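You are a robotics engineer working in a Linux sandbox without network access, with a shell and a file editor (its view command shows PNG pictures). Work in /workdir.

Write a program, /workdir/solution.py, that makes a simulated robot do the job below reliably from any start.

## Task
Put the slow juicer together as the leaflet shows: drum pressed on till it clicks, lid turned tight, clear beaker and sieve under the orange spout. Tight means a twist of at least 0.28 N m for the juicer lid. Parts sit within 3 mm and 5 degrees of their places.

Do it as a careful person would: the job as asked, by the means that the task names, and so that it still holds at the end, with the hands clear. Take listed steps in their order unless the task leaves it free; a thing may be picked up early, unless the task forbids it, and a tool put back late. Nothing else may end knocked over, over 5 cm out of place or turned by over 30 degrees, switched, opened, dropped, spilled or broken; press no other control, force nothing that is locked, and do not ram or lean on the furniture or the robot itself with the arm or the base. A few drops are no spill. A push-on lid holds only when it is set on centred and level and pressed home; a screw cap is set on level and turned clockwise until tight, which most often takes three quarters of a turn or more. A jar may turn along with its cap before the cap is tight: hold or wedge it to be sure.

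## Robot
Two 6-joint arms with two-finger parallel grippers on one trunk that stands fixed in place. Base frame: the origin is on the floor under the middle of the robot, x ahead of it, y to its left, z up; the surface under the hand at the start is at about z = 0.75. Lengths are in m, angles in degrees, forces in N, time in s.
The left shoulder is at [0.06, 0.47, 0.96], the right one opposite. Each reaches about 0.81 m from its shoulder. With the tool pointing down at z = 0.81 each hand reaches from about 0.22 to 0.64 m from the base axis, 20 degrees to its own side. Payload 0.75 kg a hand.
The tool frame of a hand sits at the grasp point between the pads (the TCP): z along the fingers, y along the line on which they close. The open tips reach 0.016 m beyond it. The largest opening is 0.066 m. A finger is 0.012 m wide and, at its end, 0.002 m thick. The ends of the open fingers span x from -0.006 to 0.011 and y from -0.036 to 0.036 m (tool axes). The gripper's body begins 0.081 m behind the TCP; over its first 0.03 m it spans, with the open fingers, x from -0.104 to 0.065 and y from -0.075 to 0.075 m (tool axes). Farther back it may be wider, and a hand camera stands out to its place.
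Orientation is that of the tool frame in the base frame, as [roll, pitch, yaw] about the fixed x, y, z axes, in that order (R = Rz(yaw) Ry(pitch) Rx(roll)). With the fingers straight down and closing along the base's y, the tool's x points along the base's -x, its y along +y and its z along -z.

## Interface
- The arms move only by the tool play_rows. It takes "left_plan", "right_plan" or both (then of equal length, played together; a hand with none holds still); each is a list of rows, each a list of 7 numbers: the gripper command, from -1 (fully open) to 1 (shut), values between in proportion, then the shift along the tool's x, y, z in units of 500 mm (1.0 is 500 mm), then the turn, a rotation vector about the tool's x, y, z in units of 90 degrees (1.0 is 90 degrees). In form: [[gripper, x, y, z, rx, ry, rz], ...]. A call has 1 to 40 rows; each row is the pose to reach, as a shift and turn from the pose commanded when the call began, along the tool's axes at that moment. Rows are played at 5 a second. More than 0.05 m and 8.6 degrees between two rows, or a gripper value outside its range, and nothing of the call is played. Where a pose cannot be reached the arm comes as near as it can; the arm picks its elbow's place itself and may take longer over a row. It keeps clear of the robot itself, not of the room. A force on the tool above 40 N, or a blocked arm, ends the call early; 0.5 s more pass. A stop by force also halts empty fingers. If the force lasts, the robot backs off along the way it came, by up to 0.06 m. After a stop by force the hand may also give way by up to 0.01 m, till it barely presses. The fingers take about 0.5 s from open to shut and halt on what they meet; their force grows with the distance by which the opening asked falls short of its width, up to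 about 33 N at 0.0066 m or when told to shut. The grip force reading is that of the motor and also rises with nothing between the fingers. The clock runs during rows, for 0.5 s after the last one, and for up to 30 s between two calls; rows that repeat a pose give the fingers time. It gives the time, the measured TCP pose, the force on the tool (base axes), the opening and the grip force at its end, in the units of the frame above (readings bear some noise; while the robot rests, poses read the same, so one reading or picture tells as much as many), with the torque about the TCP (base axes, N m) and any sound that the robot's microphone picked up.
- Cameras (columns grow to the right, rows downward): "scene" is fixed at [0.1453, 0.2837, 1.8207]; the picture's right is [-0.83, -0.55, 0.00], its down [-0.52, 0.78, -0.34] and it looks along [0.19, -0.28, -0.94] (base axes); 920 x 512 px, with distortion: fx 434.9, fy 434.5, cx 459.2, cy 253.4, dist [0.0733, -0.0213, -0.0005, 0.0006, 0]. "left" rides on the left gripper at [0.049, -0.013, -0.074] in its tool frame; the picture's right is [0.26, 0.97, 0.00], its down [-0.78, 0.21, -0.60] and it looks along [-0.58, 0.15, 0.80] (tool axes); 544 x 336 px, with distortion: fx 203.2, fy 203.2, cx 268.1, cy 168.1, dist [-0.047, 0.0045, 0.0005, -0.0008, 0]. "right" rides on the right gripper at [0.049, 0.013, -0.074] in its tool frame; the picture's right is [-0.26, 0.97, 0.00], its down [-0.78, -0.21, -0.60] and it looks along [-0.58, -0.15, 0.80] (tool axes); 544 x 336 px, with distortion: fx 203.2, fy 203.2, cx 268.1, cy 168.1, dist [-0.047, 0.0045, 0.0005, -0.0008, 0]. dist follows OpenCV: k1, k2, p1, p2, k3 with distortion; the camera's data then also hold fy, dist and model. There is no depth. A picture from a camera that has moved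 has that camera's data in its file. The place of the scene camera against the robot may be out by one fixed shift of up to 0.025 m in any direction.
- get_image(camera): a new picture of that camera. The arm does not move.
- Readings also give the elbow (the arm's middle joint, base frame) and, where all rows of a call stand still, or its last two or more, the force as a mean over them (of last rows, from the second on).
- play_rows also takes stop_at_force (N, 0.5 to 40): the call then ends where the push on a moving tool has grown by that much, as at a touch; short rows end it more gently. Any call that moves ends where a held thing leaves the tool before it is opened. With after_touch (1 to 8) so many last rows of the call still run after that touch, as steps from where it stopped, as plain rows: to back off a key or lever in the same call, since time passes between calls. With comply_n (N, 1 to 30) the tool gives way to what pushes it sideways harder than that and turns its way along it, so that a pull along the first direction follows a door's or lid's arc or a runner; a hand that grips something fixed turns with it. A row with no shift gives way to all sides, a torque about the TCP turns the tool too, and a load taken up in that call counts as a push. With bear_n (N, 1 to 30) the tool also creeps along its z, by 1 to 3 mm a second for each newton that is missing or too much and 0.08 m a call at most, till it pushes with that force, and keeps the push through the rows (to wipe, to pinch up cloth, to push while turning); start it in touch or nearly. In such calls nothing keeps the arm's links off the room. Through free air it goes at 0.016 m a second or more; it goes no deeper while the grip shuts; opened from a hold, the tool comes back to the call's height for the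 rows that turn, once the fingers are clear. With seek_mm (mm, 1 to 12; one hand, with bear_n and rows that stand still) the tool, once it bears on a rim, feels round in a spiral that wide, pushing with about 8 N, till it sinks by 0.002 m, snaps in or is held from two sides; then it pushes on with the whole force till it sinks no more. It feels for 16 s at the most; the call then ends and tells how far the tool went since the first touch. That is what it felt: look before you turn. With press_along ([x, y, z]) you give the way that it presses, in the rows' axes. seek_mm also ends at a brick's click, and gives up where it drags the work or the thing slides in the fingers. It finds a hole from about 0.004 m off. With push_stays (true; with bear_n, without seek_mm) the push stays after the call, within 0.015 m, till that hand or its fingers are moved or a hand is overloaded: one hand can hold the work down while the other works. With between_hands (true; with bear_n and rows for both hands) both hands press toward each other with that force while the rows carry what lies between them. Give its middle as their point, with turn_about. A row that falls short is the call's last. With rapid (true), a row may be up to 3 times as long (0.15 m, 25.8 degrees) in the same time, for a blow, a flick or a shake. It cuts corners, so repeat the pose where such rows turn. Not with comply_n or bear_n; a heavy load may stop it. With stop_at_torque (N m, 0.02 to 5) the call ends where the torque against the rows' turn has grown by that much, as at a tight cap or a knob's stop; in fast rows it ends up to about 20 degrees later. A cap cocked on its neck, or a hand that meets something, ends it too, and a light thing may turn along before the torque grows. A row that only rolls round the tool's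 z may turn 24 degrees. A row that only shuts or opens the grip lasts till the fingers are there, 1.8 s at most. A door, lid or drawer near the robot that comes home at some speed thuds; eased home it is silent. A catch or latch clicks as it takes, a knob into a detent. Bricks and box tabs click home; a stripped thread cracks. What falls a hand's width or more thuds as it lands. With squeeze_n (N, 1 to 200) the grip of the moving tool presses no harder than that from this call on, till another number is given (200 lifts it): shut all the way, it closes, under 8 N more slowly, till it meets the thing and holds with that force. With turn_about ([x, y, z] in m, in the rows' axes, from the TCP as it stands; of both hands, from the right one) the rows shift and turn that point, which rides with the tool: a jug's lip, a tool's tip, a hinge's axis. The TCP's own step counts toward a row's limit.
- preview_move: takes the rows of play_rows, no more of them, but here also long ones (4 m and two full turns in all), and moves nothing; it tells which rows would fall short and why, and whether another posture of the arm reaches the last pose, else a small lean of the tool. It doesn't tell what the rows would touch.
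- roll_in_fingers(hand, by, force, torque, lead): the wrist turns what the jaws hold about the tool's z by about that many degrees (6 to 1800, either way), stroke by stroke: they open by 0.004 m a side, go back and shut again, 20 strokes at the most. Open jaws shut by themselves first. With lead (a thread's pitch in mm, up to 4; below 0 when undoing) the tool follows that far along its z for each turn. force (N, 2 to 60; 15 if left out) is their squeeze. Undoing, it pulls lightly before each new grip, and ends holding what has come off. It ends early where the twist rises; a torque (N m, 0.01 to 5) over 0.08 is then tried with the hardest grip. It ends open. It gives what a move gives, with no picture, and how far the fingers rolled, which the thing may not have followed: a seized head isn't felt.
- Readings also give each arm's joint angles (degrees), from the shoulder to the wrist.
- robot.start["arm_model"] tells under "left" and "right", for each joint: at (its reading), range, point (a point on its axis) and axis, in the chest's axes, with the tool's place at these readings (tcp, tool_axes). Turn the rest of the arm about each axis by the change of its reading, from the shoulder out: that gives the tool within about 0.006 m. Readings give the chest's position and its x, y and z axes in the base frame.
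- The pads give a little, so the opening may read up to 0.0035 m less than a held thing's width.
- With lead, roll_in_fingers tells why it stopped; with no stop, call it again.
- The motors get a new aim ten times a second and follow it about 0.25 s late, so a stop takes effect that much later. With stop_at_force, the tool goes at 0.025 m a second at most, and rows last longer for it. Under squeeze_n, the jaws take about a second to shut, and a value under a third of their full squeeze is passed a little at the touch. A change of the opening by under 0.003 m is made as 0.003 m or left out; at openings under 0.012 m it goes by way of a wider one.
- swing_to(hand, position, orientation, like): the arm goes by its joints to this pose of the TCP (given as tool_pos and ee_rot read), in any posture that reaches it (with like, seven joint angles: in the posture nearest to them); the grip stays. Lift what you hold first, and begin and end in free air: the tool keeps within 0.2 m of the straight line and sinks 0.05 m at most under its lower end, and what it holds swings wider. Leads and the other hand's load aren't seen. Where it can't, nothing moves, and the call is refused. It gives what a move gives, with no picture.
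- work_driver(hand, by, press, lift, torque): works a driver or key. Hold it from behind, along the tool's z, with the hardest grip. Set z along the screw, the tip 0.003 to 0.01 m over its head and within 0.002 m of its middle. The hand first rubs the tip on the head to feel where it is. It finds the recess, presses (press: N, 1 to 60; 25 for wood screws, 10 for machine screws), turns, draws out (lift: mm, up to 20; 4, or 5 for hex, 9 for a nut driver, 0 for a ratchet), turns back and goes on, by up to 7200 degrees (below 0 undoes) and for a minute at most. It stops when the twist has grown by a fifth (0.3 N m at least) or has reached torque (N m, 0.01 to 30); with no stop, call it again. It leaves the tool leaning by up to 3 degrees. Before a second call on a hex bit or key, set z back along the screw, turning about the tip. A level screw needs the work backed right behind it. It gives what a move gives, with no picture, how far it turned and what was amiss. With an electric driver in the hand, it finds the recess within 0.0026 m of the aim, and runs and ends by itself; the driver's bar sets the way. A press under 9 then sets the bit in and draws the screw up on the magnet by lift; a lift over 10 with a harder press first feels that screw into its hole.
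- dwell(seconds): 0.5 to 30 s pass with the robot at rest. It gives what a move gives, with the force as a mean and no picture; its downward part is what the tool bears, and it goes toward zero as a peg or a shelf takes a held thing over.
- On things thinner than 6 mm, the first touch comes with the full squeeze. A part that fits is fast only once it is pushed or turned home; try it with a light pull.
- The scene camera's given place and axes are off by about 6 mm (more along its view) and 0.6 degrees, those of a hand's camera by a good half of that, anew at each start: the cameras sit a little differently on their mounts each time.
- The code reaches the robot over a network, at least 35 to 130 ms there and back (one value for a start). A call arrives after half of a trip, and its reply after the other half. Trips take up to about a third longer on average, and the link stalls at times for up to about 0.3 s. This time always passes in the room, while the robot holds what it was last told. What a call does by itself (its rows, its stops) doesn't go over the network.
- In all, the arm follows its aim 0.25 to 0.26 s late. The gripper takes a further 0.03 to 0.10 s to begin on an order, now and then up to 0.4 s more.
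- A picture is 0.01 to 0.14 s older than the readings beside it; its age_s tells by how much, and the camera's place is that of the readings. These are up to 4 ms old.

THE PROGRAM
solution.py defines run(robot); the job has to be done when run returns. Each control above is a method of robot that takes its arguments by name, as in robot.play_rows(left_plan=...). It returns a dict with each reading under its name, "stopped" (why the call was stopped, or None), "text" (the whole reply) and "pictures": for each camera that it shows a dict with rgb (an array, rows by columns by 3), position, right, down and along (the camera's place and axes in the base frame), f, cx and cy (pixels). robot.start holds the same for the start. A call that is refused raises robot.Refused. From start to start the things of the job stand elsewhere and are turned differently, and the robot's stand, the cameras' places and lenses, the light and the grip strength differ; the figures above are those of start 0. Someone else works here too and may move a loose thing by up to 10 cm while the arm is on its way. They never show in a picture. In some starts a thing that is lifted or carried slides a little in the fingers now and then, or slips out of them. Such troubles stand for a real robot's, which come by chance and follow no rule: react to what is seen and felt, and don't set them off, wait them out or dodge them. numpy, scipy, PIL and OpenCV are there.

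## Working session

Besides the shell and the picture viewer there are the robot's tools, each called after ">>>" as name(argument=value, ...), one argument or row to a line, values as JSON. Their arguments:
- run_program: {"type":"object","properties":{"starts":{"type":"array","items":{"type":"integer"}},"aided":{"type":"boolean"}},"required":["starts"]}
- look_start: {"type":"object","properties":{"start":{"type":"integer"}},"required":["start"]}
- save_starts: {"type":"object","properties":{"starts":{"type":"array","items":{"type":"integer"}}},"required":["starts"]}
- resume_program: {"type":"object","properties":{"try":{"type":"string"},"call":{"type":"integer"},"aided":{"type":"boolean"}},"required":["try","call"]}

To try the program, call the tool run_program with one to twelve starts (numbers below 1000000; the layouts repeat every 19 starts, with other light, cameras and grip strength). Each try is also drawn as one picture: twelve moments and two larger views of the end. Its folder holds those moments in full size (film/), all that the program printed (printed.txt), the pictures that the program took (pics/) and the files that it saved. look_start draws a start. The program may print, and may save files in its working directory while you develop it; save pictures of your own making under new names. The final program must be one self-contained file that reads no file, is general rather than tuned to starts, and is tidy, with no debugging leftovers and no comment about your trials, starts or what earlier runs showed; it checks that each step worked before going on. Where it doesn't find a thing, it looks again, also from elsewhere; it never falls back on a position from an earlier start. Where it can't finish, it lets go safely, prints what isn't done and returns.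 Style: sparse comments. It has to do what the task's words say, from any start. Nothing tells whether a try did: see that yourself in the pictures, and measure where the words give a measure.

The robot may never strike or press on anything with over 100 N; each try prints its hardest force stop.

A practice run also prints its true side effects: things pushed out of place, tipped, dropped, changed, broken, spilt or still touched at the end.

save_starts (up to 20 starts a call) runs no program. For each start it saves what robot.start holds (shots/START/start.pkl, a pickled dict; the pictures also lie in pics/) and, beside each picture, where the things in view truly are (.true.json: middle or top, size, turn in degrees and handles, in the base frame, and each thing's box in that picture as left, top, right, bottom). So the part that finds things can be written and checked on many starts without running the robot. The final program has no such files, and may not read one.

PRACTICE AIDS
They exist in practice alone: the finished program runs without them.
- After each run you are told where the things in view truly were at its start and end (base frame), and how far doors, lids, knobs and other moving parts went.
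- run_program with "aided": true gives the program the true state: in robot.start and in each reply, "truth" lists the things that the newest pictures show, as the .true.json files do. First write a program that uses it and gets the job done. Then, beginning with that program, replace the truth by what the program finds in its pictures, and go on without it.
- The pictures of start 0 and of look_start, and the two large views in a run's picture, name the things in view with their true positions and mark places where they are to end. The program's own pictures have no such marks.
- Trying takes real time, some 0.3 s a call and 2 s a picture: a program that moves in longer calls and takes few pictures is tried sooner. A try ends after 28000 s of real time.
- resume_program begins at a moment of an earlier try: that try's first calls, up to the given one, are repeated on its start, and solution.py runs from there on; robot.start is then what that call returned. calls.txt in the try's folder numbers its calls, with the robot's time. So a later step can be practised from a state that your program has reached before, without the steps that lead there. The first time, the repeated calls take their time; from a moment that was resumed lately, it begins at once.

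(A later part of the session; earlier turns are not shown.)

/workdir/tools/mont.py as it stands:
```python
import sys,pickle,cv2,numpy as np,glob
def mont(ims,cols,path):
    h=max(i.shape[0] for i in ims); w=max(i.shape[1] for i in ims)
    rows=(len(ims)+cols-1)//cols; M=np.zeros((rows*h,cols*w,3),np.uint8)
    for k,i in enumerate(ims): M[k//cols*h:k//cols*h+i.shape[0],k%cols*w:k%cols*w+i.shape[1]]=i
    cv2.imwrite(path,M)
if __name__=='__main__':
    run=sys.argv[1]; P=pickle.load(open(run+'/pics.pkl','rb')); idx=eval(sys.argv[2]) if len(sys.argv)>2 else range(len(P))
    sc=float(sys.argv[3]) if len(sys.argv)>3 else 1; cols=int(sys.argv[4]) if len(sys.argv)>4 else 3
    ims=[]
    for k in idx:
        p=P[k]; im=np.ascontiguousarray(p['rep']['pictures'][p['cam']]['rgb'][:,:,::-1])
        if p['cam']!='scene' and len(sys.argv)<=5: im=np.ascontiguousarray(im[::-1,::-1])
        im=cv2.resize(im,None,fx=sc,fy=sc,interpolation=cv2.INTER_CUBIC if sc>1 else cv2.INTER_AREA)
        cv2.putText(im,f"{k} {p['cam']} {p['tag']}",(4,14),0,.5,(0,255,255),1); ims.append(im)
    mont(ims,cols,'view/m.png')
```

```bash
cd /workdir; cat src/25_parts.py src/70_search.py src/60_room.py; cat tools/build.py; cat tools/dbg.py
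```

```text
def finger(side):
    flip = np.array([1, side, 1])
    edges = [((8.7, .1, 16), (-1.1, 0, 15.8)), ((9.2, .4, 13.3), (18.8, 6.2, -38)),
             ((-2, .25, 13.3), (-23.1, 6, -46.2)), ((8.4, 1.3, 17), (12.6, 10, -3.3)),
             ((.5, 2.4, -7.2), (-12.8, 6.1, -44.2)), ((3.2, 2.3, -6), (10.4, 6.2, -43))]
    blade = [(8.7, .1, 16), (-1.1, 0, 15.8), (8.7, 2, 16), (-1.1, 2, 15.8), (18.8, 6.2, -38), (17.5, 19, -23.6),
             (-32.5, 8.6, -73), (-32.5, 22, -73), (15, 8.6, -62), (18, 26, -42)]
    root = [(15.5 + 12.5 * np.cos(a), y, -49.5 + 12.5 * np.sin(a))
            for a in np.arange(12) * 30 * DEG for y in (7.5, 28.5)]
    return Shape([line(a * flip, b * flip) for a, b in edges],
                 blocks=[blade * flip, root * flip, box((-30, 20), (8.6, 28), (-58, -85)) * flip])


FINGERS = {side: finger(side) for side in (1, -1)}
TRAY = Shape(outline(105.2, 150.2, 13.6, 10.3, TEAL, -1) + outline(104.7, 149.8, 13.6, 3.9, TEAL, 1))
BASE = Shape(outline(59.4, 134.4, 22.2, 11.4, face=-1) + outline(59.4, 134.4, 22.2, 2.8, face=1)
             + [ring(53.8, 12.3, face=1)]
             + [ring(r, z, span=span, face=face) for span in ((-65, 65), (115, 245))
                for r, z, face in ((47.7, 109.5, -1), (43.7, 109.5, 1), (47.7, 100.3, 1), (43.7, 100.3, -1))]
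             + [ring(r, 16.3, at=(0, y)) for r in (31.5, 31.5) for y in (95.3, -95.3)],
             [(54.2, 14, 49.7, 97), (5.8, 104, 5.8, 124)], [[(53.5, 12), (49, 99), (0, 99)]],
             [box((-56, 56), (-128, 128), (2, 10))])
CLEAR = Shape([ring(29.5, 64), ring(27.4, 64), ring(29.2, 0, face=1)]
              + [ring(29.6, z, ORANGE) for z in (52.9, 36.8, 20.8)], [(29.6, 3, 29.6, 61)])
BLACK = Shape([ring(29.2, 64), ring(27, 64), ring(29.1, 1.4)], [(29.2, 3, 29.2, 61)],
              [[(0, 3), (27.3, 3), (27.3, 63), (29, 63), (29, 0)]])
SIEVE = Shape([ring(29.3, 31.1), ring(24.9, 31.1), ring(23.4, 14.4, face=-1), ring(16.9, 3.2, face=-1),
               ring(29.2, 21.2, face=1)], [], [[(0, 1), (19, 1), (23, 14), (25, 30), (29, 30), (25, 16), (20, 0)]])
SEAL = Shape([ring(17, 9.9), ring(10.1, 9.9), ring(17, 0.8), ring(10.1, 0.8)], [(17, 1, 17, 9)],
             [[(10.3, 0), (10.3, 9.3), (16.8, 9.3), (16.8, 0)]])
DRUM = Shape([ring(42.5, 50.2), ring(43.1, 36.9, DARK), ring(43.1, 22.8, DARK), ring(43.2, 1.5, face=1),
              ring(41.1, 0.4, face=-1), ring(7.7, 14)]
             + [line((x, -46, z), (x, -81.7, z)) for x in (-12.9, 12.9) for z in (0.6, 19.5)]
             + [line((x, -81.7, 0.6), (x, -81.7, 19.5)) for x in (-12.9, 12.9)]
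             + [line((-6.6, y, 16.7), (6.6, y, 16.7)) for y in (83.8, 76.7)]
             + [line((x, y, 1), (x, y, 16.7)) for x in (-6.6, 6.6) for y in (83.8, 76.7)],
             [(42.9, 3, 42.9, 47)], [], [box((-12, 12), (-79, -43), (1.5, 18.5)), box((-8, 8), (80, 84), (2, 13))])
CAGE = Shape([ring(r, z) for r in (37.4, 34.6) for z in (55, 43.7)]
             + [ring(r, z) for r in (37.6, 34.1) for z in (6.7, 0.1)], [],
             [[(35, low), (35, high), (37, high), (37, low)] for low, high in ((43.5, 54.5), (.5, 5.5))])
STRAINER = Shape([ring(32.9, 64.8), ring(28.9, 64.9), ring(27.6, 51.8, face=-1), ring(31.5, 52.5, face=1),
                  ring(24.1, 11), ring(22.3, 0.4, face=1)], [(24.1, 10, 30, 48)],
                 [[(20, 0), (29.3, 51), (29.3, 64), (32.5, 64), (31.5, 51), (29.5, 50), (22, 0)]])
AUGER = Shape([ring(6.9, 67.5), ring(18.7, 43.4), ring(21.9, 34), ring(16.1, 0.2, face=1)],
              [(6.8, 57, 6.8, 66), (8.8, 52, 18.3, 44)], [[(0, 67), (6.5, 67), (6.5, 54), (19, 42), (15, 0)]])
LID = Shape([ring(21.7, 84.8), ring(22.8, 38, face=1), ring(40.1, 37.9), ring(46.4, 31, face=-1),
             ring(47.6, 1.5, face=1), ring(46.7, 8.2, face=1)], [(23, 44, 23, 81), (47, 10, 47, 28)],
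            [[(21.5, 42), (21.5, 83)]])
CONE = Shape([ring(31, 34), ring(28.8, 33.9), ring(16.8, 15.1), ring(16.9, 0.5), ring(30.9, 24.4, face=1),
              ring(19.4, 1.3, face=1)], [(30.9, 25, 30.9, 33)],
             [[(17, 0), (17, 13.5), (29.2, 25), (29.2, 33), (30.7, 33), (30.7, 24), (19, 12), (19, 0)]])
PUSHER = Shape([ring(13.3, 70.4, face=-1), ring(20.5, 39.8), ring(15.9, 1.2)],
               [(13.8, 48, 13.8, 67), (15.3, 2, 15.3, 32)],
               [[(0, 68.5), (13.5, 68.5), (13.5, 45), (20, 39), (15.5, 35), (15.5, 0)]])


# ---------------------------------------------------------------- finding things anywhere

# Mean and spread of the logarithms of brightness, of red against green and of blue against both; the table is 0.
COLOURS = {'teal': ((-.6, -.3, .11), (.7, .08, .07)), 'orange': ((-.65, .39, -.88), (.5, .12, .22)),
           'green': ((-.95, -.46, -.31), (.5, .15, .14)), 'brown': ((-1, .35, -.45), (.4, .12, .16)),
           'cream': ((-.5, .04, -.14), (.4, .05, .06)), 'steel': ((-.95, 0, -.04), (.45, .05, .05)),
           'dark': ((-1.35, -.02, -.01), (.42, .08, .08)), 'black': ((-2.4, 0, .02), (.7, .09, .09)),
           'glass': ((-.4, -.09, .03), (.3, .09, .06)), 'ivory': ((-.2, .02, -.08), (.45, .05, .07))}
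WAYS = 8


def patch(colour, r, z, at=(0, 0)):
    """Points of a thing that show this colour."""
    a = np.arange(10) * 36 * DEG
    return WAYS + list(COLOURS).index(colour), np.c_[at[0] + r * np.cos(a), at[1] + r * np.sin(a), z + 0 * a] * MM


def grid(low, high, z, pitch=3 * MM):
    return box(np.arange(low[0], high[0], pitch), np.arange(low[1], high[1], pitch), [z])


class Chart:
    """A view, as one layer for each direction of edges and one for each colour; blind where bodies are in the way."""

    def __init__(self, view, bodies=()):
        self.view = view
        gx, gy = (cv2.Sobel(view.image, -1, *order) / 8 for order in ((1, 0), (0, 1)))
        layers, (v, u) = [], np.indices(gx.shape[:2], np.float32)
        way = np.arctan2(2 * (gx * gy).sum(2), (gx * gx - gy * gy).sum(2)) / 2
        rise = np.sqrt((gx * gx + gy * gy).sum(2))
        beside = np.maximum(*(cv2.remap(rise, u + s * np.cos(way), v + s * np.sin(way), cv2.INTER_LINEAR)
                              for s in (1, -1)))
        power = (rise / (25 + view.image[..., 0]) ** .7) ** 2
        strength = np.where(rise >= beside, power / (power + .13 ** 2), 0)
        for k in range(WAYS):
            layer = (strength * np.cos(way - k * np.pi / WAYS) ** 10).astype(np.float32)
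            layers.append(cv2.GaussianBlur(cv2.dilate(layer, np.ones((3, 3))), (0, 0), .6))
        rgb = cv2.GaussianBlur(view.rgb.astype(np.float32), (0, 0), 1) + 8
        low, high = np.percentile(rgb.sum(2), (80, 95))
        white = np.median(rgb[(rgb.sum(2) >= low) & (rgb.sum(2) <= high)], axis=0)
        tints = np.log(rgb / white) @ np.array([[1 / 3, 1, -.5], [1 / 3, -1, -.5], [1 / 3, 0, 1]])
        layers += [np.exp(-(((tints - mean) / sigma) ** 2).sum(2) / 4) for mean, sigma in COLOURS.values()]
        blind, eye = np.zeros(u[::4, ::4].size, bool), view.T[:3, 3]
        far = eye + view.rays(np.c_[u[::4, ::4].ravel(), v[::4, ::4].ravel()])
        for body, place in bodies:
            blind |= body.hides(apply(inv(place), eye), apply(inv(place), far))
        blind = cv2.dilate(blind.reshape(u[::4, ::4].shape).astype(np.uint8), np.ones((3, 3)))
        self.sight = 1 - cv2.resize(blind, u.shape[::-1])
        self.sight[[0, -1]] = self.sight[:, [0, -1]] = 0
        self.layers = np.array(layers, np.float32) * self.sight

    def read(self, X, layer):
        """For each row of points, the sum of a layer over them and how many of them are in sight."""
        u, v = np.moveaxis(np.clip(self.view.project(X).round(), 0, self.view.size - 1).astype(int), -1, 0)
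        return np.array([self.layers[layer, v, u].sum(-1), self.sight[v, u].sum(-1)])


def candidates(charts, thing, places, turns, count=4):
    """The best few (score, pose) of a thing among these places and turns: sifted by colour, ranked by edges too."""
    colours = np.ones((len(turns), len(places)))
    for R, colour in zip(turns, colours):
        for layer, points in thing.patches:
            live = colour > .3
            found, seen = sum(chart.read(places[live, None] + points @ R.T, layer) for chart in charts)
            colour[live] *= ((found + .6) / (seen + 2)) ** (1 / len(thing.patches))
    best = np.argsort(-colours, axis=None)[:8000]
    ways, spots = np.unravel_index(best[colours.flat[best] > .33], colours.shape)
    cells = np.unique(np.c_[ways, places[spots] // .04], axis=0, return_inverse=True)[1].ravel()
    scores = np.zeros(len(spots))
    for cell in np.unique(cells):
        own, sums = cells == cell, 0
        T = pose(places[spots[own]].mean(0), turns[ways[own][0]])
        for chart in charts:
            _, X, _, normals, _, _ = chart.view.trace(thing.shape, T, [(thing.shape, T)], 6)
            layer = (np.arctan2(normals[:, 1], normals[:, 0]) / np.pi * WAYS).round().astype(int) % WAYS
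            sums = sums + chart.read(X + (places[spots[own]] - T[:3, 3])[:, None], layer)
        scores[own] = sums[0] / (sums[1] + 15) * colours[ways[own], spots[own]] ** .5
    result = []
    while len(result) < count and scores.any():
        k = scores.argmax()
        result.append((scores[k], pose(places[spots[k]], turns[ways[k]])))
        scores[norm(places[spots] - places[spots[k]], axis=1) < .025] = 0
    return result


# ---------------------------------------------------------------- keeping clear

def hand_cloud(opening):
    """Points on the fingers and on the gripper's body, in the tool's axes."""
    tip, knee = box((-2, 9), (0, 2), (16,)), np.array([(-13, 4, -24), (-13, 19, -24), (17.5, 4, -24), (17.5, 19, -24)])
    root = box((-32, 28), (8, 28), (-55,))
    blade = np.vstack([np.linspace(tip, knee, 6), np.linspace(knee, root, 4)]).reshape(-1, 3) + [0, opening / MM / 2, 0]
    body = np.vstack([box(np.linspace(-104, 65, 8), np.linspace(-75, 75, 7), (-81,)),
                      box((-104, 65), np.linspace(-75, 75, 5), (-111, -150))])
    return np.vstack([blade, blade * [1, -1, 1], body]) * MM


def gaps(points, posts):
    """The least distance of the points from each upright post (x, y, radius, top)."""
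    aside = norm(points[:, None, :2] - posts[:, :2], axis=2) - posts[:, 2]
    above = points[:, 2:] - posts[:, 3]
    return np.where((aside > 0) & (above > 0), np.hypot(aside, above), np.maximum(aside, above)).min(0)


def crowding(points, posts, margin):
    return (np.maximum(1 - gaps(points, posts) / margin, 0) ** 2).sum()


def strain(q):
    """How awkward a posture is: stretched, folded, or with the wrist near a limit or straight."""
    if q is None:
        return np.inf
    over = np.array([(44 - q[2]) / 14, (q[2] - 138) / 12, (22 - abs(q[4])) / 12, (abs(q[3]) - 85) / 30,
                     (q[4] - 100) / 12, (-15 - q[4]) / 40, (abs(q[5]) - 120) / 25, (-50 - q[1]) / 20])
    return (np.maximum(over, 0) ** 2).sum()
"""build.py [dbg xN] [RUN:CALL]"""
import glob,sys,base64
src=''.join(open(f).read() for f in sorted(glob.glob('/workdir/src/*.py')))
for extra in sys.argv[1:]:
    if ':' in extra:
        run,call=extra.split(':'); f=glob.glob(f'/workdir/runs/{run}*/state_{call}_*.bin')[0]; print(f)
        src+=f'\nSTATE = ({call}, {base64.b64encode(open(f,"rb").read())!r}, {f.split("_")[-1][:-4]!r})\n'
    else: src+='\n'+open('/workdir/tools/'+extra+'.py').read()
compile(src,'solution.py','exec'); open('/workdir/solution.py','w').write(src); print(len(src.split('\n')),'lines')


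# ================================================================ development hooks
import pickle, time, traceback, base64, zlib
np.set_printoptions(precision=3, suppress=True, linewidth=200)
NAMES = {'slow juicer base': 'base', 'green wiper cage': 'cage', 'clear juice beaker': 'clear beaker', 'froth sieve': 'sieve', 'orange seal': 'seal', 'cone strainer': 'strainer', 'black pulp beaker': 'black beaker', 'brown auger': 'auger', 'cream feed cone': 'feed cone', 'black pusher': 'pusher', 'juicing drum': 'drum', 'juicer lid': 'lid', 'left juicer tray': 'left tray', 'right juicer tray': 'right tray'}
KEYS = ('time_s', 'left_', 'right_', 'left j', 'right j', 'chest')
TAP = None
class Tap:
    """records every call"""
    def __init__(s, robot):
        global TAP; TAP = s
        s.robot, s.start, s.Refused, s.calls, s.truth, s.first, s.log, s.fresh = robot, robot.start, robot.Refused, [], {}, 0, [], set()
        s.note(robot.start)
    @property
    def n(s): return s.first + len(s.calls)
    def note(s, r):
        if r.get('truth'): s.fresh = set()
        for t in r.get('truth') or []:
            if t['name'] in NAMES: s.truth[NAMES[t['name']]] = t; s.fresh.add(NAMES[t['name']])
    def __getattr__(s, name):
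        def call(**kw):
            r = getattr(s.robot, name)(**kw); s.note(r)
            s.calls.append((name, kw, {k: v for k, v in r.items() if k != 'pictures' and k != 'text'}, {c: {k: v for k, v in p.items() if k != 'rgb'} for c, p in (r.get('pictures') or {}).items()}))
            if name != 'get_image':
                odd = [l for l in r['text'].split('\n') if l and not l.startswith(KEYS) and not l.startswith(('truth', 'stops so far'))]
                if odd or r['stopped']: print('   call', s.n, 'says', r['stopped'], '|', ' '.join(odd)[:400])
            return r
        return call
    def tp(s, name):
        t = s.truth[name]
        return pose([*t['centre'][:2], t['foot_top_z'][0]], turn('z', t['yaw'] + 90))
    def tell(s, name):
        t = s.truth.get(name)
        return t and (t['centre'], t['foot_top_z'], t['yaw'], t['tilt'])
    def dump(s):
        start = {k: v for k, v in s.start.items() if k != 'pictures'}
        pickle.dump((start, s.first, s.calls, s.log), open('tape.pkl', 'wb'))
def mm(v): return (np.asarray(v) * 1000).round(1).tolist()
def frozen(job):
    keep = job.robot
    job.robot = None
    for a in job.arms: a.robot = None
    class P(pickle.Pickler):
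        def persistent_id(s, o):
            if isinstance(o, Shape) and (o in FINGERS.values() or any(v is o for v in globals().values())): return next((k for k, v in globals().items() if v is o), None) or ('F1' if o is FINGERS[1] else 'F-1')
            if isinstance(o, type) and globals().get(o.__name__) is o and o.__module__ == Job.__module__: return 'class ' + o.__name__
    import io
    f = io.BytesIO(); P(f).dump(job)
    job.robot = keep
    for a in job.arms: a.robot = keep
    return zlib.compress(f.getvalue())
def thawed(data, robot):
    import io
    class U(pickle.Unpickler):
        def persistent_load(s, k): return FINGERS[int(k[1:])] if k in ('F1', 'F-1') else globals()[k.replace('class ', '')]
    job = U(io.BytesIO(zlib.decompress(data))).load(); job.robot = robot
    for a in job.arms: a.robot = robot
    t, b, p = juicer(Belief())
    for old, new in zip(job.things, [*t, b, *p]):
        for k, v in vars(new).items():
            if not hasattr(old, k) or k not in ('T', 'parent', 'columns', 'fitted', 'last', 'heading', 'host', 'shape', 'bearer'): setattr(old, k, v)
    return job
def checkpoint(job, tag):
    open(f'state_{TAP.n}_{tag.replace(" ", "_")}.bin', 'wb').write(frozen(job)); print(f'== [{TAP.n}] {tag}  cpu {time.process_time():.0f}')
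import builtins
LOG = []
def print(*a, **k):
    LOG.append(f'[{TAP.n}] ' + ' '.join(map(str, a)))
_fit = Belief.fit
def fit(self, view, camera, things, least=0.0):
    before = [inv(camera.world()) @ t.world() for t in things]
    out = _fit(self, view, camera, things, least)
    names = [getattr(t, 'name', 'finger') for t in things]
    TAP.log.append(('fit', getattr(view, 'n', None), names, out, camera.world(), [(getattr(f, 'name', None) or ('F1' if f.shape is FINGERS[1] else 'F-1'), f.world()) for f in self.frames if f.shape and f.T is not None]))
    if names[0] != 'finger': print('   fit', '; '.join(f'{n[:6]} {s:.2f} d{norm((inv(camera.world()) @ t.world())[:3, 3] - B[:3, 3]) * 1000:.1f}' for n, s, t, B in zip(names, out, things, before) if s > 0 or n == names[0]))
    return out
Belief.fit = fit
_look = Arm.look
def look(self):
    v = _look(self); v.n = TAP.n; TAP.log.append(('look', v.n, self.name, self.joints.q, self.width, {k: TAP.truth[k] for k in TAP.fresh})); return v
Arm.look = look
_follow = Arm.follow
def follow(self, path, free=True, **o):
    q0 = self.joints.q; x = self.lag.x.copy(); r = _follow(self, path, free, **o)
    miss = chain(self.joints.q)[0][:3, 3] - chain(path[-1])[0][:3, 3]
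    TAP.log.append(('move', TAP.n, self.name, q0, np.array(path), self.joints.q, x, free, self.force, self.load and self.load.name))
    p = self.load; off = ' off ' + str(mm(gap(p.goal(), p.world())[:3])) if p and p.offset()[0] < .01 else ''
    print('     move', self.name[0], len(path), 'by', mm(chain(path[-1])[0][:3, 3] - chain(q0)[0][:3, 3]), 'miss', mm(miss), 'F', self.force.tolist(), 'w', mm(self.width), off)
    return r
Arm.follow = follow
_play = Arm.play
def play(self, commands, **o):
    r = _play(self, commands, **o)
    if sys._getframe(1).f_code.co_name in ('push', 'stroke', 'pull'): print('     play', self.name[0], sys._getframe(1).f_code.co_name, mm(self.pose[:3, 3]), 'F', self.force.tolist(), 'T', self.torque.tolist(), 'w', mm(self.width))
    return r
Arm.play = play
def rel(job, part):
    t = TAP
    if part.T is None: return part.name + ' unknown'
    s = f'{part.name} belief {mm(gap(part.goal(), part.world())[:3])} {part.offset()[2]:.1f}'
    if part.name in t.fresh and 'base' in t.truth:
        seat = sum(p.seat for p in [part] + [h for h in (part.host, getattr(part.host, 'host', 0), getattr(getattr(part.host, 'host', 0), 'host', 0)) if isinstance(h, Part)])
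        s += f" true {mm(apply(inv(t.tp('base')), t.tp(part.name)[:3, 3]) - seat)} {t.truth[part.name]['tilt']} yaw {t.truth[part.name]['yaw'] - t.truth['base']['yaw']}"
    return s
def wrap(name, after=None, before=None):
    f = getattr(Job, name)
    def g(job, *a, **k):
        if before: before(job, *a)
        r = f(job, *a, **k)
        if after: after(job, r, *a)
        return r
    setattr(Job, name, g)
wrap('choose', lambda job, r, arm, part: print('  choose', part.name, arm.name, np.round(r, 1).tolist()))
wrap('seated', lambda job, r, arm, part, *a: print('  SEATED' if r else '  NOT SEATED', rel(job, part)))
wrap('lower', lambda job, r, arm, part: print('  lowered', rel(job, part)))
wrap('watch', lambda job, r, arm, *o: print('    watch', rel(job, arm.load)))
wrap('close', lambda job, r, arm, part: print('  held', mm(arm.width)))
wrap('adopt', lambda job, r, found: print('  survey: missing', [p.name for p in job.missing()], '; '.join(p.name[:5] + ' ' + ' '.join('%.2f' % f[0] for f in sorted(found, key=first, reverse=True) if f[1] is p)[:14] for p in job.parts if any(f[1] is p for f in found))))
wrap('view_base', lambda job, r, *a: print('  base at', job.base.place, round(bearing(job.base.world()[:3, 0]), 1), TAP.tell('base')))
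wrap('seek', lambda job, r, part: print('  SOUGHT', part.name, mm(part.place), round(lean(part.world())), 'true', TAP.tell(part.name)))
wrap('locate', lambda job, r, t: print('  LOCATED', t.name, mm(t.place), round(bearing(t.world()[:3, 0]), 1), TAP.tell(t.name)))
wrap('orient', lambda job, r, part: print('  ORIENTED', round(bearing(part.world()[:3, 0]), 1), round(lean(part.world())), 'true', TAP.tell(part.name)))
wrap('recover', lambda job, r, t: print('  recovered'))
CASES = []
_see = Job.see
def see(job, arm, thing, *a, **k):
    amid = k.get('amid') or (len(a) > 2 and a[2])
    CASES.append(dict(n=TAP.n + 1, who=sys._getframe(1).f_code.co_name, arm=arm.name, things=[t.name for t in [thing] + [t for t in job.assembly() if amid and t is not thing]], args=a, kw=k, job=frozen(job)))
    r = _see(job, arm, thing, *a, **k); CASES[-1]['truth'] = {k: TAP.truth[k] for k in TAP.fresh}
    return r
Job.see = see
wrap('mount', None, lambda job, part: checkpoint(job, 'before ' + part.name))
wrap('bring_base', None, lambda job: checkpoint(job, 'found'))
import sys
STATE = None
_run = run
def resume(job, tag):
    if tag == 'found': job.bring_base()
    for part in job.parts:
        if not part.fitted: job.mount(part)
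    job.withdraw()
def run(robot):
    tap = Tap(robot)
    try:
        if STATE: tap.first = STATE[0]; resume(thawed(base64.b64decode(STATE[1]), tap), STATE[2])
        else: _run(tap)
    except Exception: print('CRASH', traceback.format_exc())
    tap.dump(); pickle.dump(CASES, open('cases.pkl', 'wb')); open('log.txt', 'w').write('\n'.join(LOG) + '\n')
    builtins.print('\n'.join(l[:200] for l in LOG if not l.split('] ', 1)[1].startswith((' ', '=='))))
```

```bash
cd /workdir; cat tools/r135.py; cat tools/pm.py; ls runs/060_start135 runs/060_start135/pics | head -80; sed -n 150,180p runs/060_start135/calls.txt | cut -c1-200
```

```text
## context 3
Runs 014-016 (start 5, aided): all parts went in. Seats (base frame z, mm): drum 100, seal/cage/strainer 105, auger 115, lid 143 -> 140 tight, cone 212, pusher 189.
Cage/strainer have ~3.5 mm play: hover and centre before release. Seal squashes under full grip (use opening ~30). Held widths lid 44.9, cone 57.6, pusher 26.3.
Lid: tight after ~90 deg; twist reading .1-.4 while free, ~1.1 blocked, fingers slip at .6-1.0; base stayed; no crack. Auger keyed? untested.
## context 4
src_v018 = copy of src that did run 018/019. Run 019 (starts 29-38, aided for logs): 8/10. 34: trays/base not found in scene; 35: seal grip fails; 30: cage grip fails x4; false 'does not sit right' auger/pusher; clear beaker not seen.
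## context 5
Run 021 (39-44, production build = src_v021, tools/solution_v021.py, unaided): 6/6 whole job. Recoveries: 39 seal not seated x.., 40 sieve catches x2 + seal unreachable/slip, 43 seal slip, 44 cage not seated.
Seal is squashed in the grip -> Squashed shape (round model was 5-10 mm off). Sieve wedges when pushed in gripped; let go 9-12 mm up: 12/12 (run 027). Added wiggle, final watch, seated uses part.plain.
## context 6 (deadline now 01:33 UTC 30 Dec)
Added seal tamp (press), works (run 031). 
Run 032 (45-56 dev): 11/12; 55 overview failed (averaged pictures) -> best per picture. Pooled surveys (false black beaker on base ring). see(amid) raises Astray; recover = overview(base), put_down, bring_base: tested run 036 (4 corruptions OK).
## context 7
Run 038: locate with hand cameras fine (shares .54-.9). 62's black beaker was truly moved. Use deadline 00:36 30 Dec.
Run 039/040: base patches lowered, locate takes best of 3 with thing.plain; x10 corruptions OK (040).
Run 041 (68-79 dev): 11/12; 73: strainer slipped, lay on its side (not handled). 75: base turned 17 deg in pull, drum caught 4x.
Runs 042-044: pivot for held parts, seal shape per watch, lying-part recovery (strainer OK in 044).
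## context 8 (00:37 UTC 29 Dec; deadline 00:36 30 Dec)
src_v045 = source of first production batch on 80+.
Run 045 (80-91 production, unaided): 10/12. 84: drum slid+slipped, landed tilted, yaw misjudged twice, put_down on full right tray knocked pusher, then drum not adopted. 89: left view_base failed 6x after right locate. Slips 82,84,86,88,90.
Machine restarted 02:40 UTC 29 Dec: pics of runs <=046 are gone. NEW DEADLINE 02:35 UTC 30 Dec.
tools/rp.py replays production pictures; sub() needs the .py suffix.
from rp import *
job=rig('060_start135'); job.find_all()
L,R=job.arms; ALL=sorted(picfiles(glob.glob('/workdir/runs/060_start135')[0]).items())
def skip(n): job.F=[x for x in ALL if x[0]>=n]
job.belief.put(job.base,pose([.40,0,.75],turn('z',-1)),spread(15,.3,.1,4))
skip(71); 
for n in (71,76,81):
    skip(n); job.view_base(L if 'left' in job.F[0][1] else R); print(n,job.base.place)
for p in job.parts[:2]: job.belief.put(p,pose(p.seat),spread(.7,.3,.3,2),p.host); p.fitted=True
sieve=job.parts[2]; ims=[]
for n in (169,171):
    skip(n); view=L.look()
    for f,s in zip(L.fingers,(1,-1)): f.T=pose((0,s*.033,0))
    job.belief.put(sieve,pose(sieve.seat),spread(1,.7,.7,2),sieve.host); st=job.belief.state(); things=[sieve,*job.assembly()]
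    for d in job.SEATED:
      for seed in range(3):
        job.belief.restore(st); job.belief.loosen(sieve,d); sh=job.belief.fit(view,L.camera,things); print(n,np.round(sh,2),np.round(sieve.offset(),4),sieve.sits())
        if d is job.SEATED[0] and not seed: ims.append(draw(view,job,things,5,60))
    job.belief.restore(st)
cv2.imwrite('/workdir/view/m.png',np.hstack(ims))
"""pm.py RUN "calls" scale cols [crop x0,y0,x1,y1]: montage of a run's pictures"""
import cv2,glob,sys,numpy as np
sys.path.insert(0,'/workdir/tools')
from mont import mont
def rundir(r): return glob.glob(f'/workdir/runs/{r}*')[0]
def picfiles(run):
    calls=[int(l.split()[0]) for l in open(run+'/calls.txt') if 'get_image' in l]
    fs=sorted([f for f in glob.glob(run+'/pics/*.png') if not f.split('/')[-1].startswith('000')],key=lambda f:int(f.split('/')[-1].split('_')[0]))
    return dict(zip(calls[::-1],fs[::-1]))
if __name__=='__main__':
  run=rundir(sys.argv[1]); ims=[]; F=picfiles(run)
  sc=float(sys.argv[3]) if len(sys.argv)>3 else 1; cols=int(sys.argv[4]) if len(sys.argv)>4 else 3
  for k in eval(sys.argv[2]):
    if k in F:
        f=F[k]; im=cv2.imread(f)
        if 'scene' not in f: im=im[::-1,::-1].copy()
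        if len(sys.argv)>5: x0,y0,x1,y1=eval(sys.argv[5]); im=im[y0:y1,x0:x1]
        im=(255*(im/255.)**.8).astype(np.uint8)
        im=cv2.resize(im,None,fx=sc,fy=sc,interpolation=cv2.INTER_CUBIC if sc>1 else cv2.INTER_AREA); cv2.putText(im,f'{k} '+f.split('_')[-1][:-4],(4,14),0,.5,(0,255,255),1); ims.append(im)
  mont(ims,cols,'/workdir/view/m.png')
runs/060_start135:
calls.txt
film
film.png
pics
printed.txt
solution.py

runs/060_start135/pics:
000_left.json
000_left.png
000_right.json
000_right.png
000_scene.json
000_scene.png
005_left.json
005_left.png
009_right.json
009_right.png
012_right.json
012_right.png
016_left.json
016_left.png
019_left.json
019_left.png
021_left.json
021_left.png
025_right.json
025_right.png
028_right.json
028_right.png
030_right.json
030_right.png
035_left.json
035_left.png
037_left.json
037_left.png
040_left.json
040_left.png
046_left.json
046_left.png
048_left.json
048_left.png
051_left.json
051_left.png
053_left.json
053_left.png
055_left.json
055_left.png
058_left.json
058_left.png
066_right.json
066_right.png
069_right.json
069_right.png
071_right.json
071_right.png
077_right.json
077_right.png
079_right.json
079_right.png
082_right.json
082_right.png
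084_right.json
084_right.png
090_right.json
090_right.png
092_right.json
092_right.png
096_left.json
096_left.png
098_left.json
098_left.png
102_right.json
102_right.png
104_right.json
104_right.png
108_left.json
108_left.png
110_left.json
150 319.9 s play_rows
151 322.3 s play_rows
152 322.4 s get_image
153 328.0 s play_rows
154 328.1 s get_image
155 331.2 s play_rows
156 331.2 s get_image
157 333.7 s play_rows
158 335.1 s play_rows
159 336.5 s play_rows
160 338.1 s play_rows
161 339.7 s play_rows
162 339.8 s get_image
163 342.4 s play_rows
164 342.5 s get_image
165 344.8 s play_rows
166 346.4 s play_rows
167 348.9 s play_rows
168 349.9 s play_rows
169 350.0 s get_image
170 353.1 s play_rows
171 353.2 s get_image
172 357.6 s play_rows
173 357.6 s get_image
174 360.1 s play_rows
175 360.1 s get_image
176 362.0 s play_rows
177 363.4 s play_rows
178 365.8 s play_rows
179 367.2 s play_rows
180 368.6 s play_rows
```

```bash
cd /workdir; cat src/50_arm.py; cat src/40_belief.py
```

```text
# ---------------------------------------------------------------- arms

UPPER, FORE, PALM = .3058, .3, .1997
CRANK = np.array([0, 11.23, -11.23, 0, 0, 0])
LIMITS = np.array([(-170, 170), (-88, 78), (-5, 160), (-165, 165), (-100, 120), (-165, 165)])
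GIVE = np.array([.66, .24, .22, .8, 1.2, 2.3])  # degrees for each N m
OPEN = 66 * MM
PINCH = np.array([3.8, 0, 12]) * MM


class Trouble(Exception):
    """A step that did not work out."""


class Astray(Trouble):
    """A trouble after which the base has to be found anew."""

    def __init__(self, sign='the base is not where it was'):
        super().__init__(sign)


def chain(q):
    """The tool's pose in the shoulder's axes, and each joint's twist."""
    T, twists = np.eye(4), []
    for angle, axis, length in zip(q, 'zyyzyz', (0, UPPER, FORE, 0, 0, PALM)):
        way = T[:3, 'xyz'.index(axis)]
        twists.append(np.r_[np.cross(T[:3, 3], way), way])
        R = turn(axis, angle)
        T = T @ pose(R[:, 2] * length, R)
    return T, np.array(twists).T


def solve(T, near):
    """The joint angles, nearest to near, that give the tool this pose; None out of reach."""
    wrist = T[:3, 3] - T[:3, 2] * PALM
    span = norm(wrist)
    if not .1 < span < UPPER + FORE - MM:
        return None
    heading, slope = bearing(wrist), np.arccos(wrist[2] / span) / DEG
    upper = slope - np.arccos((UPPER ** 2 + span ** 2 - FORE ** 2) / (2 * UPPER * span)) / DEG
    fore = slope + np.arccos((FORE ** 2 + span ** 2 - UPPER ** 2) / (2 * FORE * span)) / DEG
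    M = (turn('z', heading) @ turn('y', fore)).T @ T[:3, :3]
    options = [np.array([heading, upper, fore - upper,
                         bearing(s * M[:2, 2]), s * lean(M), bearing(s * M[2, :2] * [-1, 1])]) for s in (1, -1)]
    return min(options, key=lambda q: norm(q - near))


def pointing(heading, tilt):
    """Tool axes with the fingers leaning from straight down toward a heading, the camera beneath them."""
    return turn('z', heading) @ turn('y', 180 - tilt)


class Joints(Frame):
    """The tool as the joint readings q place it; T holds the readings' offsets."""
    q = None

    def world(self):
        return self.parent.world() @ chain(self.q + self.T)[0]

    def sway(self, size):
        J = self.parent.sway(size)
        J[:, self.columns] += adjoint(self.parent.world()) @ chain(self.q + self.T)[1] * DEG
        return J

    def correct(self, error):
        self.T = self.T + error


class Lag:
    """How far the command has to lead each soft joint: a filter on its sag and its friction."""

    def __init__(self):
        self.x = np.array([(0, .3), (-.85, .6), (-.5, .42), (0, .18), (-.1, .22), (0, .3)])
        self.doubt = np.array([(.06, .1), (.3, .2), (.25, .12), (.06, .05), (.12, .05), (.06, .06)])
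        self.P = np.array([np.diag(d ** 2) for d in self.doubt])

    @staticmethod
    def terms(q, way):
        upper, fore = np.sin(q[1] * DEG), np.sin((q[1] + q[2]) * DEG)
        load = np.array([1, upper + .6 * fore + .05, .9 * fore + .1, 1, 1, 1])
        return np.c_[load, way * (.3 + .7 * abs(load))]

    def lead(self, q, way):
        return (self.terms(q, way) * self.x).sum(1)

    def age(self, degrees):
        self.P += np.array([np.diag(d ** 2) for d in self.doubt]) * min(.008 + degrees / 250, .3)

    def learn(self, q, way, error):
        for j, h in enumerate(self.terms(q, way)):
            if way[j]:
                gain = self.P[j] @ h / (h @ self.P[j] @ h + (.1, .15, .22, .25, .25, .25)[j] ** 2)
                self.x[j] += gain * np.clip(error[j], -1.5, 1.5)
                self.P[j] -= np.outer(gain, h @ self.P[j])
        self.x[:, 1] = np.clip(self.x[:, 1], 0, 1.6)


class Arm:
    SLACK = spread(.6, .6, .15, .15)
    REACH = .592

    def __init__(self, robot, belief, name):
        self.robot, self.belief, self.name = robot, belief, name
        self.side = 1 if name == 'left' else -1
        start = robot.start
        self.shoulder = np.add(start['chest position'], start['arm_model'][name]['point'][1]).round(3)
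        self.stand = Frame(belief, pose(self.shoulder), spread(3, 2, .6, .6))
        self.joints = Joints(belief, np.zeros(6), (1.5, 1.5, 1.5, 3.5, 3, 3.5), self.stand)
        self.hand = Frame(belief, np.eye(4), self.SLACK, self.joints)
        mount = inv(self.reading(start)) @ View(start['pictures'][name]).told
        self.camera = Frame(belief, mount, spread(2, 4, .22, .22), self.hand)
        self.fingers = [Frame(belief, np.eye(4), spread(.1, .1, .01, .01), self.hand, FINGERS[s]) for s in (1, -1)]
        self.signs = np.array([-self.side, 1, 1, -self.side, 1, -self.side])
        self.lag, self.opening, self.load, self.snaps = Lag(), OPEN, None, 0
        self.read(start)
        self.command, self.synced, self.blocked = self.joints.q, False, False
        self.rest = self.angles(pose([.26, self.side * .48, 1.1], pointing(0, 0)))

    def forget(self):
        for frame in (self.stand, self.joints, self.hand, self.camera):
            self.belief.put(frame, *frame.prior)

    def reading(self, reply):
        R = Rotation.from_euler('xyz', reply[self.name + '_ee_rot'], degrees=True).as_matrix()
        return pose(reply[self.name + '_tool_pos'], R)

    def read(self, reply):
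        rough = np.delete(reply[self.name + '_joint angles'], 2) * self.signs + CRANK
        q = solve(shifted(self.reading(reply), -self.shoulder), rough)
        q = rough if q is None or norm(q - rough) > 4 else q
        keep = 1.0 if self.joints.q is None else np.exp(-norm(q - self.joints.q) / 40)
        self.joints.q, self.hand.T = q, step(keep * gap(np.eye(4), self.hand.T))
        self.belief.loosen(self.hand, self.SLACK * np.sqrt(1 - keep ** 2), keep)
        self.width = reply[self.name + '_width']
        self.snaps += len(re.findall(r'heard:.*(snap|click)', reply['text']))
        self.force = np.array(reply[self.name + '_contact_force'])
        self.torque = np.array(reply[self.name + '_torque'])
        for finger, side in zip(self.fingers, (1, -1)):
            finger.T = pose((0, side * self.width / 2, 0))

    @property
    def pose(self):
        return self.hand.world()

    def heading(self, point):
        return bearing(point - self.shoulder)

    def angles(self, T, near=None):
        """The readings at which the hand truly has this pose; None where it cannot."""
        near = self.joints.q * [1, 1, 1, .3, 1, .3] if near is None else near
        q = solve(inv(self.stand.world()) @ T @ inv(self.hand.T), near + self.joints.T)
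        if q is None:
            return None
        q = q - self.joints.T
        return q if (q > LIMITS[:, 0]).all() and (q < LIMITS[:, 1]).all() else None

    def pose_at(self, q):
        return self.stand.world() @ chain(q + self.joints.T)[0] @ self.hand.T

    def within_reach(self, T):
        """The pose, drawn toward the shoulder as far as that is needed."""
        wrist = T[:3, 3] - T[:3, 2] * PALM - self.shoulder
        flat = np.hypot(*wrist[:2])
        return shifted(T, wrist * [1, 1, 0] * (min(np.sqrt(max(self.REACH ** 2 - wrist[2] ** 2, 0)), flat) / flat - 1))

    def order(self, control, command, **arguments):
        """Calls a control that is to end at this joint command. False if the call was cut short."""
        try:
            reply = control(**arguments)
        except self.robot.Refused as refusal:
            raise Trouble(f'the {self.name} arm refused to move ({refusal})')
        self.read(reply)
        self.command, self.blocked = command, bool(reply['stopped'])
        cut = self.blocked or 'now the measured' in reply['text'] or 'out of reach' in reply['text']
        if cut:
            self.command, self.synced = self.joints.q + self.lag.lead(self.joints.q, 0), False
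        if self.load and ('left the tool' in reply['text'] or self.width < self.load.width - 10 * MM):
            self.load.lose()
            self.load = None
            raise Trouble('it slipped out of the fingers')
        return not cut

    def jump(self, q):
        """Goes to joint readings by an absolute order, after which the command is known again."""
        q = q + self.lag.lead(q, 0)
        T = shifted(chain(q)[0], self.shoulder)
        self.synced = self.order(self.robot.swing_to, q, hand=self.name, position=T[:3, 3].tolist(),
                                 orientation=Rotation.from_matrix(T[:3, :3]).as_euler('xyz', degrees=True).tolist(),
                                 like=np.insert((q - CRANK) * self.signs, 2, 0).tolist())
        return self.synced

    def play(self, commands, **options):
        """Plays joint commands as rows, split where they are too long. False if the call was cut short."""
        path = [self.command]
        for q in commands:
            d = gap(chain(path[-1])[0], chain(q)[0])
            count = int(max(norm(d[:3]) / .036, norm(d[3:]) / DEG / 6, abs(q - path[-1]).max() / 9)) + 1
            path += list(np.linspace(path[-1], q, count + 1)[1:])
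        grip = float(np.clip(1 - 2 * self.opening / OPEN, -1, 1))
        for k in range(1, len(path), 40):
            origin, part = chain(self.command)[0], path[k:k + 40]
            rows = [[grip, *(gap(origin, chain(q)[0]) / ([.5] * 3 + [np.pi / 2] * 3)).tolist()] for q in part]
            if not self.order(self.robot.play_rows, part[-1], **{self.name + '_plan': rows}, **options):
                return False
        return True

    def follow(self, path, free=True, **options):
        """Goes through joint readings, leading each joint by what sag and friction hold it back."""
        start, end = self.joints.q, path[-1]
        moves = np.diff([start, *path], axis=0)
        ways = np.sign(moves) * (abs(moves) * len(path) > .04)
        commands = [q + self.lag.lead(q, way) for q, way in zip(path, ways)]
        done = self.play(commands + commands[-1:] * 2 + [end + self.lag.lead(end, 0)], **options)
        self.lag.age(norm((end - start)[:3]))
        if done and free and self.synced:
            self.lag.learn(end, ways[-1], end - self.joints.q)
        return done

    def glide(self, *goals, pace=.012, **options):
        """Moves the hand along straight lines, by pace a row."""
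        path, T, q = [], self.pose, self.joints.q
        for goal in goals:
            d = gap(T, goal)
            count = int(max(norm(d[:3]), norm(d[3:]) * .2) / pace) + 1
            for share in np.arange(1, count + 1) / count:
                q = self.angles(T @ step(d * share), q)
                if q is None:
                    raise Trouble(f'the {self.name} arm cannot reach')
                path.append(q)
            T = goal
        return self.follow(path, **options)

    def settle(self, goal, within=.6 * MM, tries=4):
        for _ in range(tries):
            miss = goal[:3, 3] - self.pose[:3, 3]
            if norm(miss * [1, 1, .5]) < within:
                break
            self.glide(goal, pace=.004)

    def push(self, force, q, rows=8, **options):
        """Leads the joints beyond the readings q by as much as makes the hand exert this force."""
        T, twists = chain(q)
        end = q + self.lag.lead(q, 0) + GIVE * (twists.T @ np.r_[force, np.cross(T[:3, 3], force)])
        return self.play([*np.linspace(self.command, end, rows + 1)[1:], end, end], **options)

    def grip(self, opening, rows=4, **options):
        self.opening = opening
        self.play([self.command] * rows, **options)

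    def look(self):
        view = View(self.robot.get_image(camera=self.name)['pictures'][self.name])
        view.T = self.camera.world()
        return view


# ---------------------------------------------------------------- what is known, and how well

class Frame:
    """A pose T in its parent's axes, whose error is a block of the belief's covariance.
    Doubts about it are given in the axes of its pivot."""
    pivot = np.eye(4)

    def __init__(self, belief, T, sigma, parent=None, shape=None):
        self.T, self.parent, self.shape = T, parent, shape
        self.prior = T, sigma, parent
        self.columns = belief.add(self, sigma)

    def world(self):
        return self.parent.world() @ self.T if self.parent else self.T

    def sway(self, size):
        """The twist of this frame about the origin for each unit of error."""
        J = self.parent.sway(size) if self.parent else np.zeros((6, size))
        J[:, self.columns] += adjoint(self.world())
        return J

    def correct(self, error):
        self.T = self.T @ step(error)


class Belief:
    """A Kalman filter over all frames, fed with the edges in pictures."""
    MODEL_ERROR = spread(.15, .15, .1, .1)

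    def __init__(self):
        self.frames, self.P = [], np.zeros((0, 0))
        self.random = np.random.default_rng(0)

    def add(self, frame, sigma):
        columns = slice(len(self.P), len(self.P) + len(sigma))
        self.P = np.pad(self.P, (0, len(sigma)))
        self.P[columns, columns] = np.diag(np.square(sigma))
        self.frames.append(frame)
        return columns

    def loosen(self, frame, sigma, keep=1.0):
        root = adjoint(frame.pivot) * sigma
        self.P[frame.columns] *= keep
        self.P[:, frame.columns] *= keep
        self.P[frame.columns, frame.columns] += root @ root.T

    def put(self, frame, T, sigma, parent=None):
        frame.T, frame.parent = T, parent
        self.loosen(frame, sigma, 0)

    def relative(self, frame, other):
        """The error of a frame against another, in its own axes, for each unit of error."""
        size = len(self.P)
        return adjoint(inv(frame.world())) @ (frame.sway(size) - (other.sway(size) if other else 0))

    def attach(self, frame, parent):
        A = np.eye(len(self.P))
        A[frame.columns] = self.relative(frame, parent)
        self.P = A @ self.P @ A.T
        frame.T, frame.parent = inv(parent.world()) @ frame.world() if parent else frame.world(), parent

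    def state(self):
        return self.P.copy(), [f.T for f in self.frames]

    def restore(self, state):
        self.P = state[0].copy()
        for frame, T in zip(self.frames, state[1]):
            frame.T = T

    def bodies(self):
        return [(f.shape, f.world()) for f in self.frames if f.shape and f.T is not None]

    def fit(self, view, camera, things, least=0.0):
        """Aligns the things' edges with the picture. Gives the share of each thing's edges that was found;
        learns nothing if the first thing's share is under least."""
        before = self.state()
        values, vectors = np.linalg.eigh(self.P)
        root = vectors * np.sqrt(np.maximum(values, 0))
        sways = np.vstack([self.relative(t, camera) for t in things]) @ root
        _, gains, ways = np.linalg.svd(sways, full_matrices=False)
        basis = root @ ways[gains > 2e-6].T
        rank = basis.shape[1]
        z = np.zeros(rank + 6 * len(things))
        for stage in range(4):
            view.T, bodies = camera.world(), self.bodies()
            traces = [view.trace(t.shape, t.world(), bodies) for t in things]
            owner = np.concatenate([np.full(len(trace[0]), k) for k, trace in enumerate(traces)])
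            _, X, uv, normals, kinds, groups = (np.concatenate(column) for column in zip(*traces))
            if (owner == 0).sum() < 12:
                found = np.zeros(len(owner))
                break
            levers, D = view.lever(X, normals), np.zeros((len(X), len(z)))
            for k, thing in enumerate(things):
                own = levers[owner == k] @ adjoint(thing.world())
                D[owner == k, :rank] = own @ self.relative(thing, camera) @ basis
                D[owner == k, rank + 6 * k:rank + 6 * k + 6] = own * self.MODEL_ERROR
            width = np.percentile(norm(D, axis=1), 90) / (1, 4, np.inf, np.inf)[stage]
            places, strengths = view.marks(uv, normals, kinds, int(np.clip(3 * width + 3, 3, 60)))
            places += (D[:, :rank] @ z[:rank])[:, None]
            z, found = self.align(D, places, strengths, z, width, (1, .25, 0, 0)[stage])
            member = np.unique(1000 * owner + groups)[:, None] == 1000 * owner + groups
            sums, weight = member @ (D * found[:, None]) * 2, 2 * member @ found + 1 / .25 ** 2
            information = np.eye(len(z)) + 2 * (D.T * found) @ D - (sums.T / weight) @ sums
            seen = nearest(places, strengths, D @ z, 1.0)[0]
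            if stage > 1:
                pulls = 2 * found * seen
                z = np.linalg.solve(information, D.T @ pulls - (sums.T / weight) @ (member @ pulls))
            self.restore(before)
            for frame in self.frames:
                if frame.T is not None:
                    frame.correct((basis @ z[:rank])[frame.columns])
        shares = [found[owner == k].sum() / max(20, (owner == k).sum()) for k in range(len(things))]
        if shares[0] > least:
            self.P = self.P - basis @ (np.eye(rank) - np.linalg.inv(information)[:rank, :rank]) @ basis.T
        else:
            self.restore(before)
        view.T = camera.world()
        return shares

    def align(self, D, places, strengths, start, width, scatter):
        """The errors, in standard deviations, that put most edge points on marks; tried from many starts."""
        Z = start[None]
        if scatter and width > .7:
            Z = start + scatter * self.random.normal(size=(1200, len(start))) * self.random.uniform(.3, 1.4, (1200, 1))
            few = self.random.permutation(len(D))[:150]
            scores = nearest(places[few], strengths[few], Z @ D[few].T, max(1.2, width / 4))[1].sum(1)
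            Z = np.vstack([start, Z[np.argsort(-scores)[:24]]])
        for blur in np.geomspace(max(1.2, width / 4), .9, 8):
            seen, found = nearest(places, strengths, Z @ D.T, blur)
            weighted = D.T * found[:, None] / blur ** 2
            Z = np.linalg.solve(np.eye(len(start)) + weighted @ D, weighted @ seen[..., None])[..., 0]
        found = nearest(places, strengths, Z @ D.T, 1.0)[1]
        best = np.argmax(found.sum(1) - (Z ** 2).sum(1) / 2)
        return Z[best], found[best]


def nearest(places, strengths, expected, blur):
    """For each edge point the mark that best fits the expected offset, and how well."""
    fits = strengths * np.exp(-.5 * ((places - expected[..., None]) / blur) ** 2)
    best = fits.argmax(-1)
    return places[np.arange(len(places)), best], np.take_along_axis(fits, best[..., None], -1)[..., 0]
```

```bash
cd /workdir/tools; python3 pm.py 060_start135 "[162,164,169,171,173]" 1.6 2
```

```text
(no output)
```

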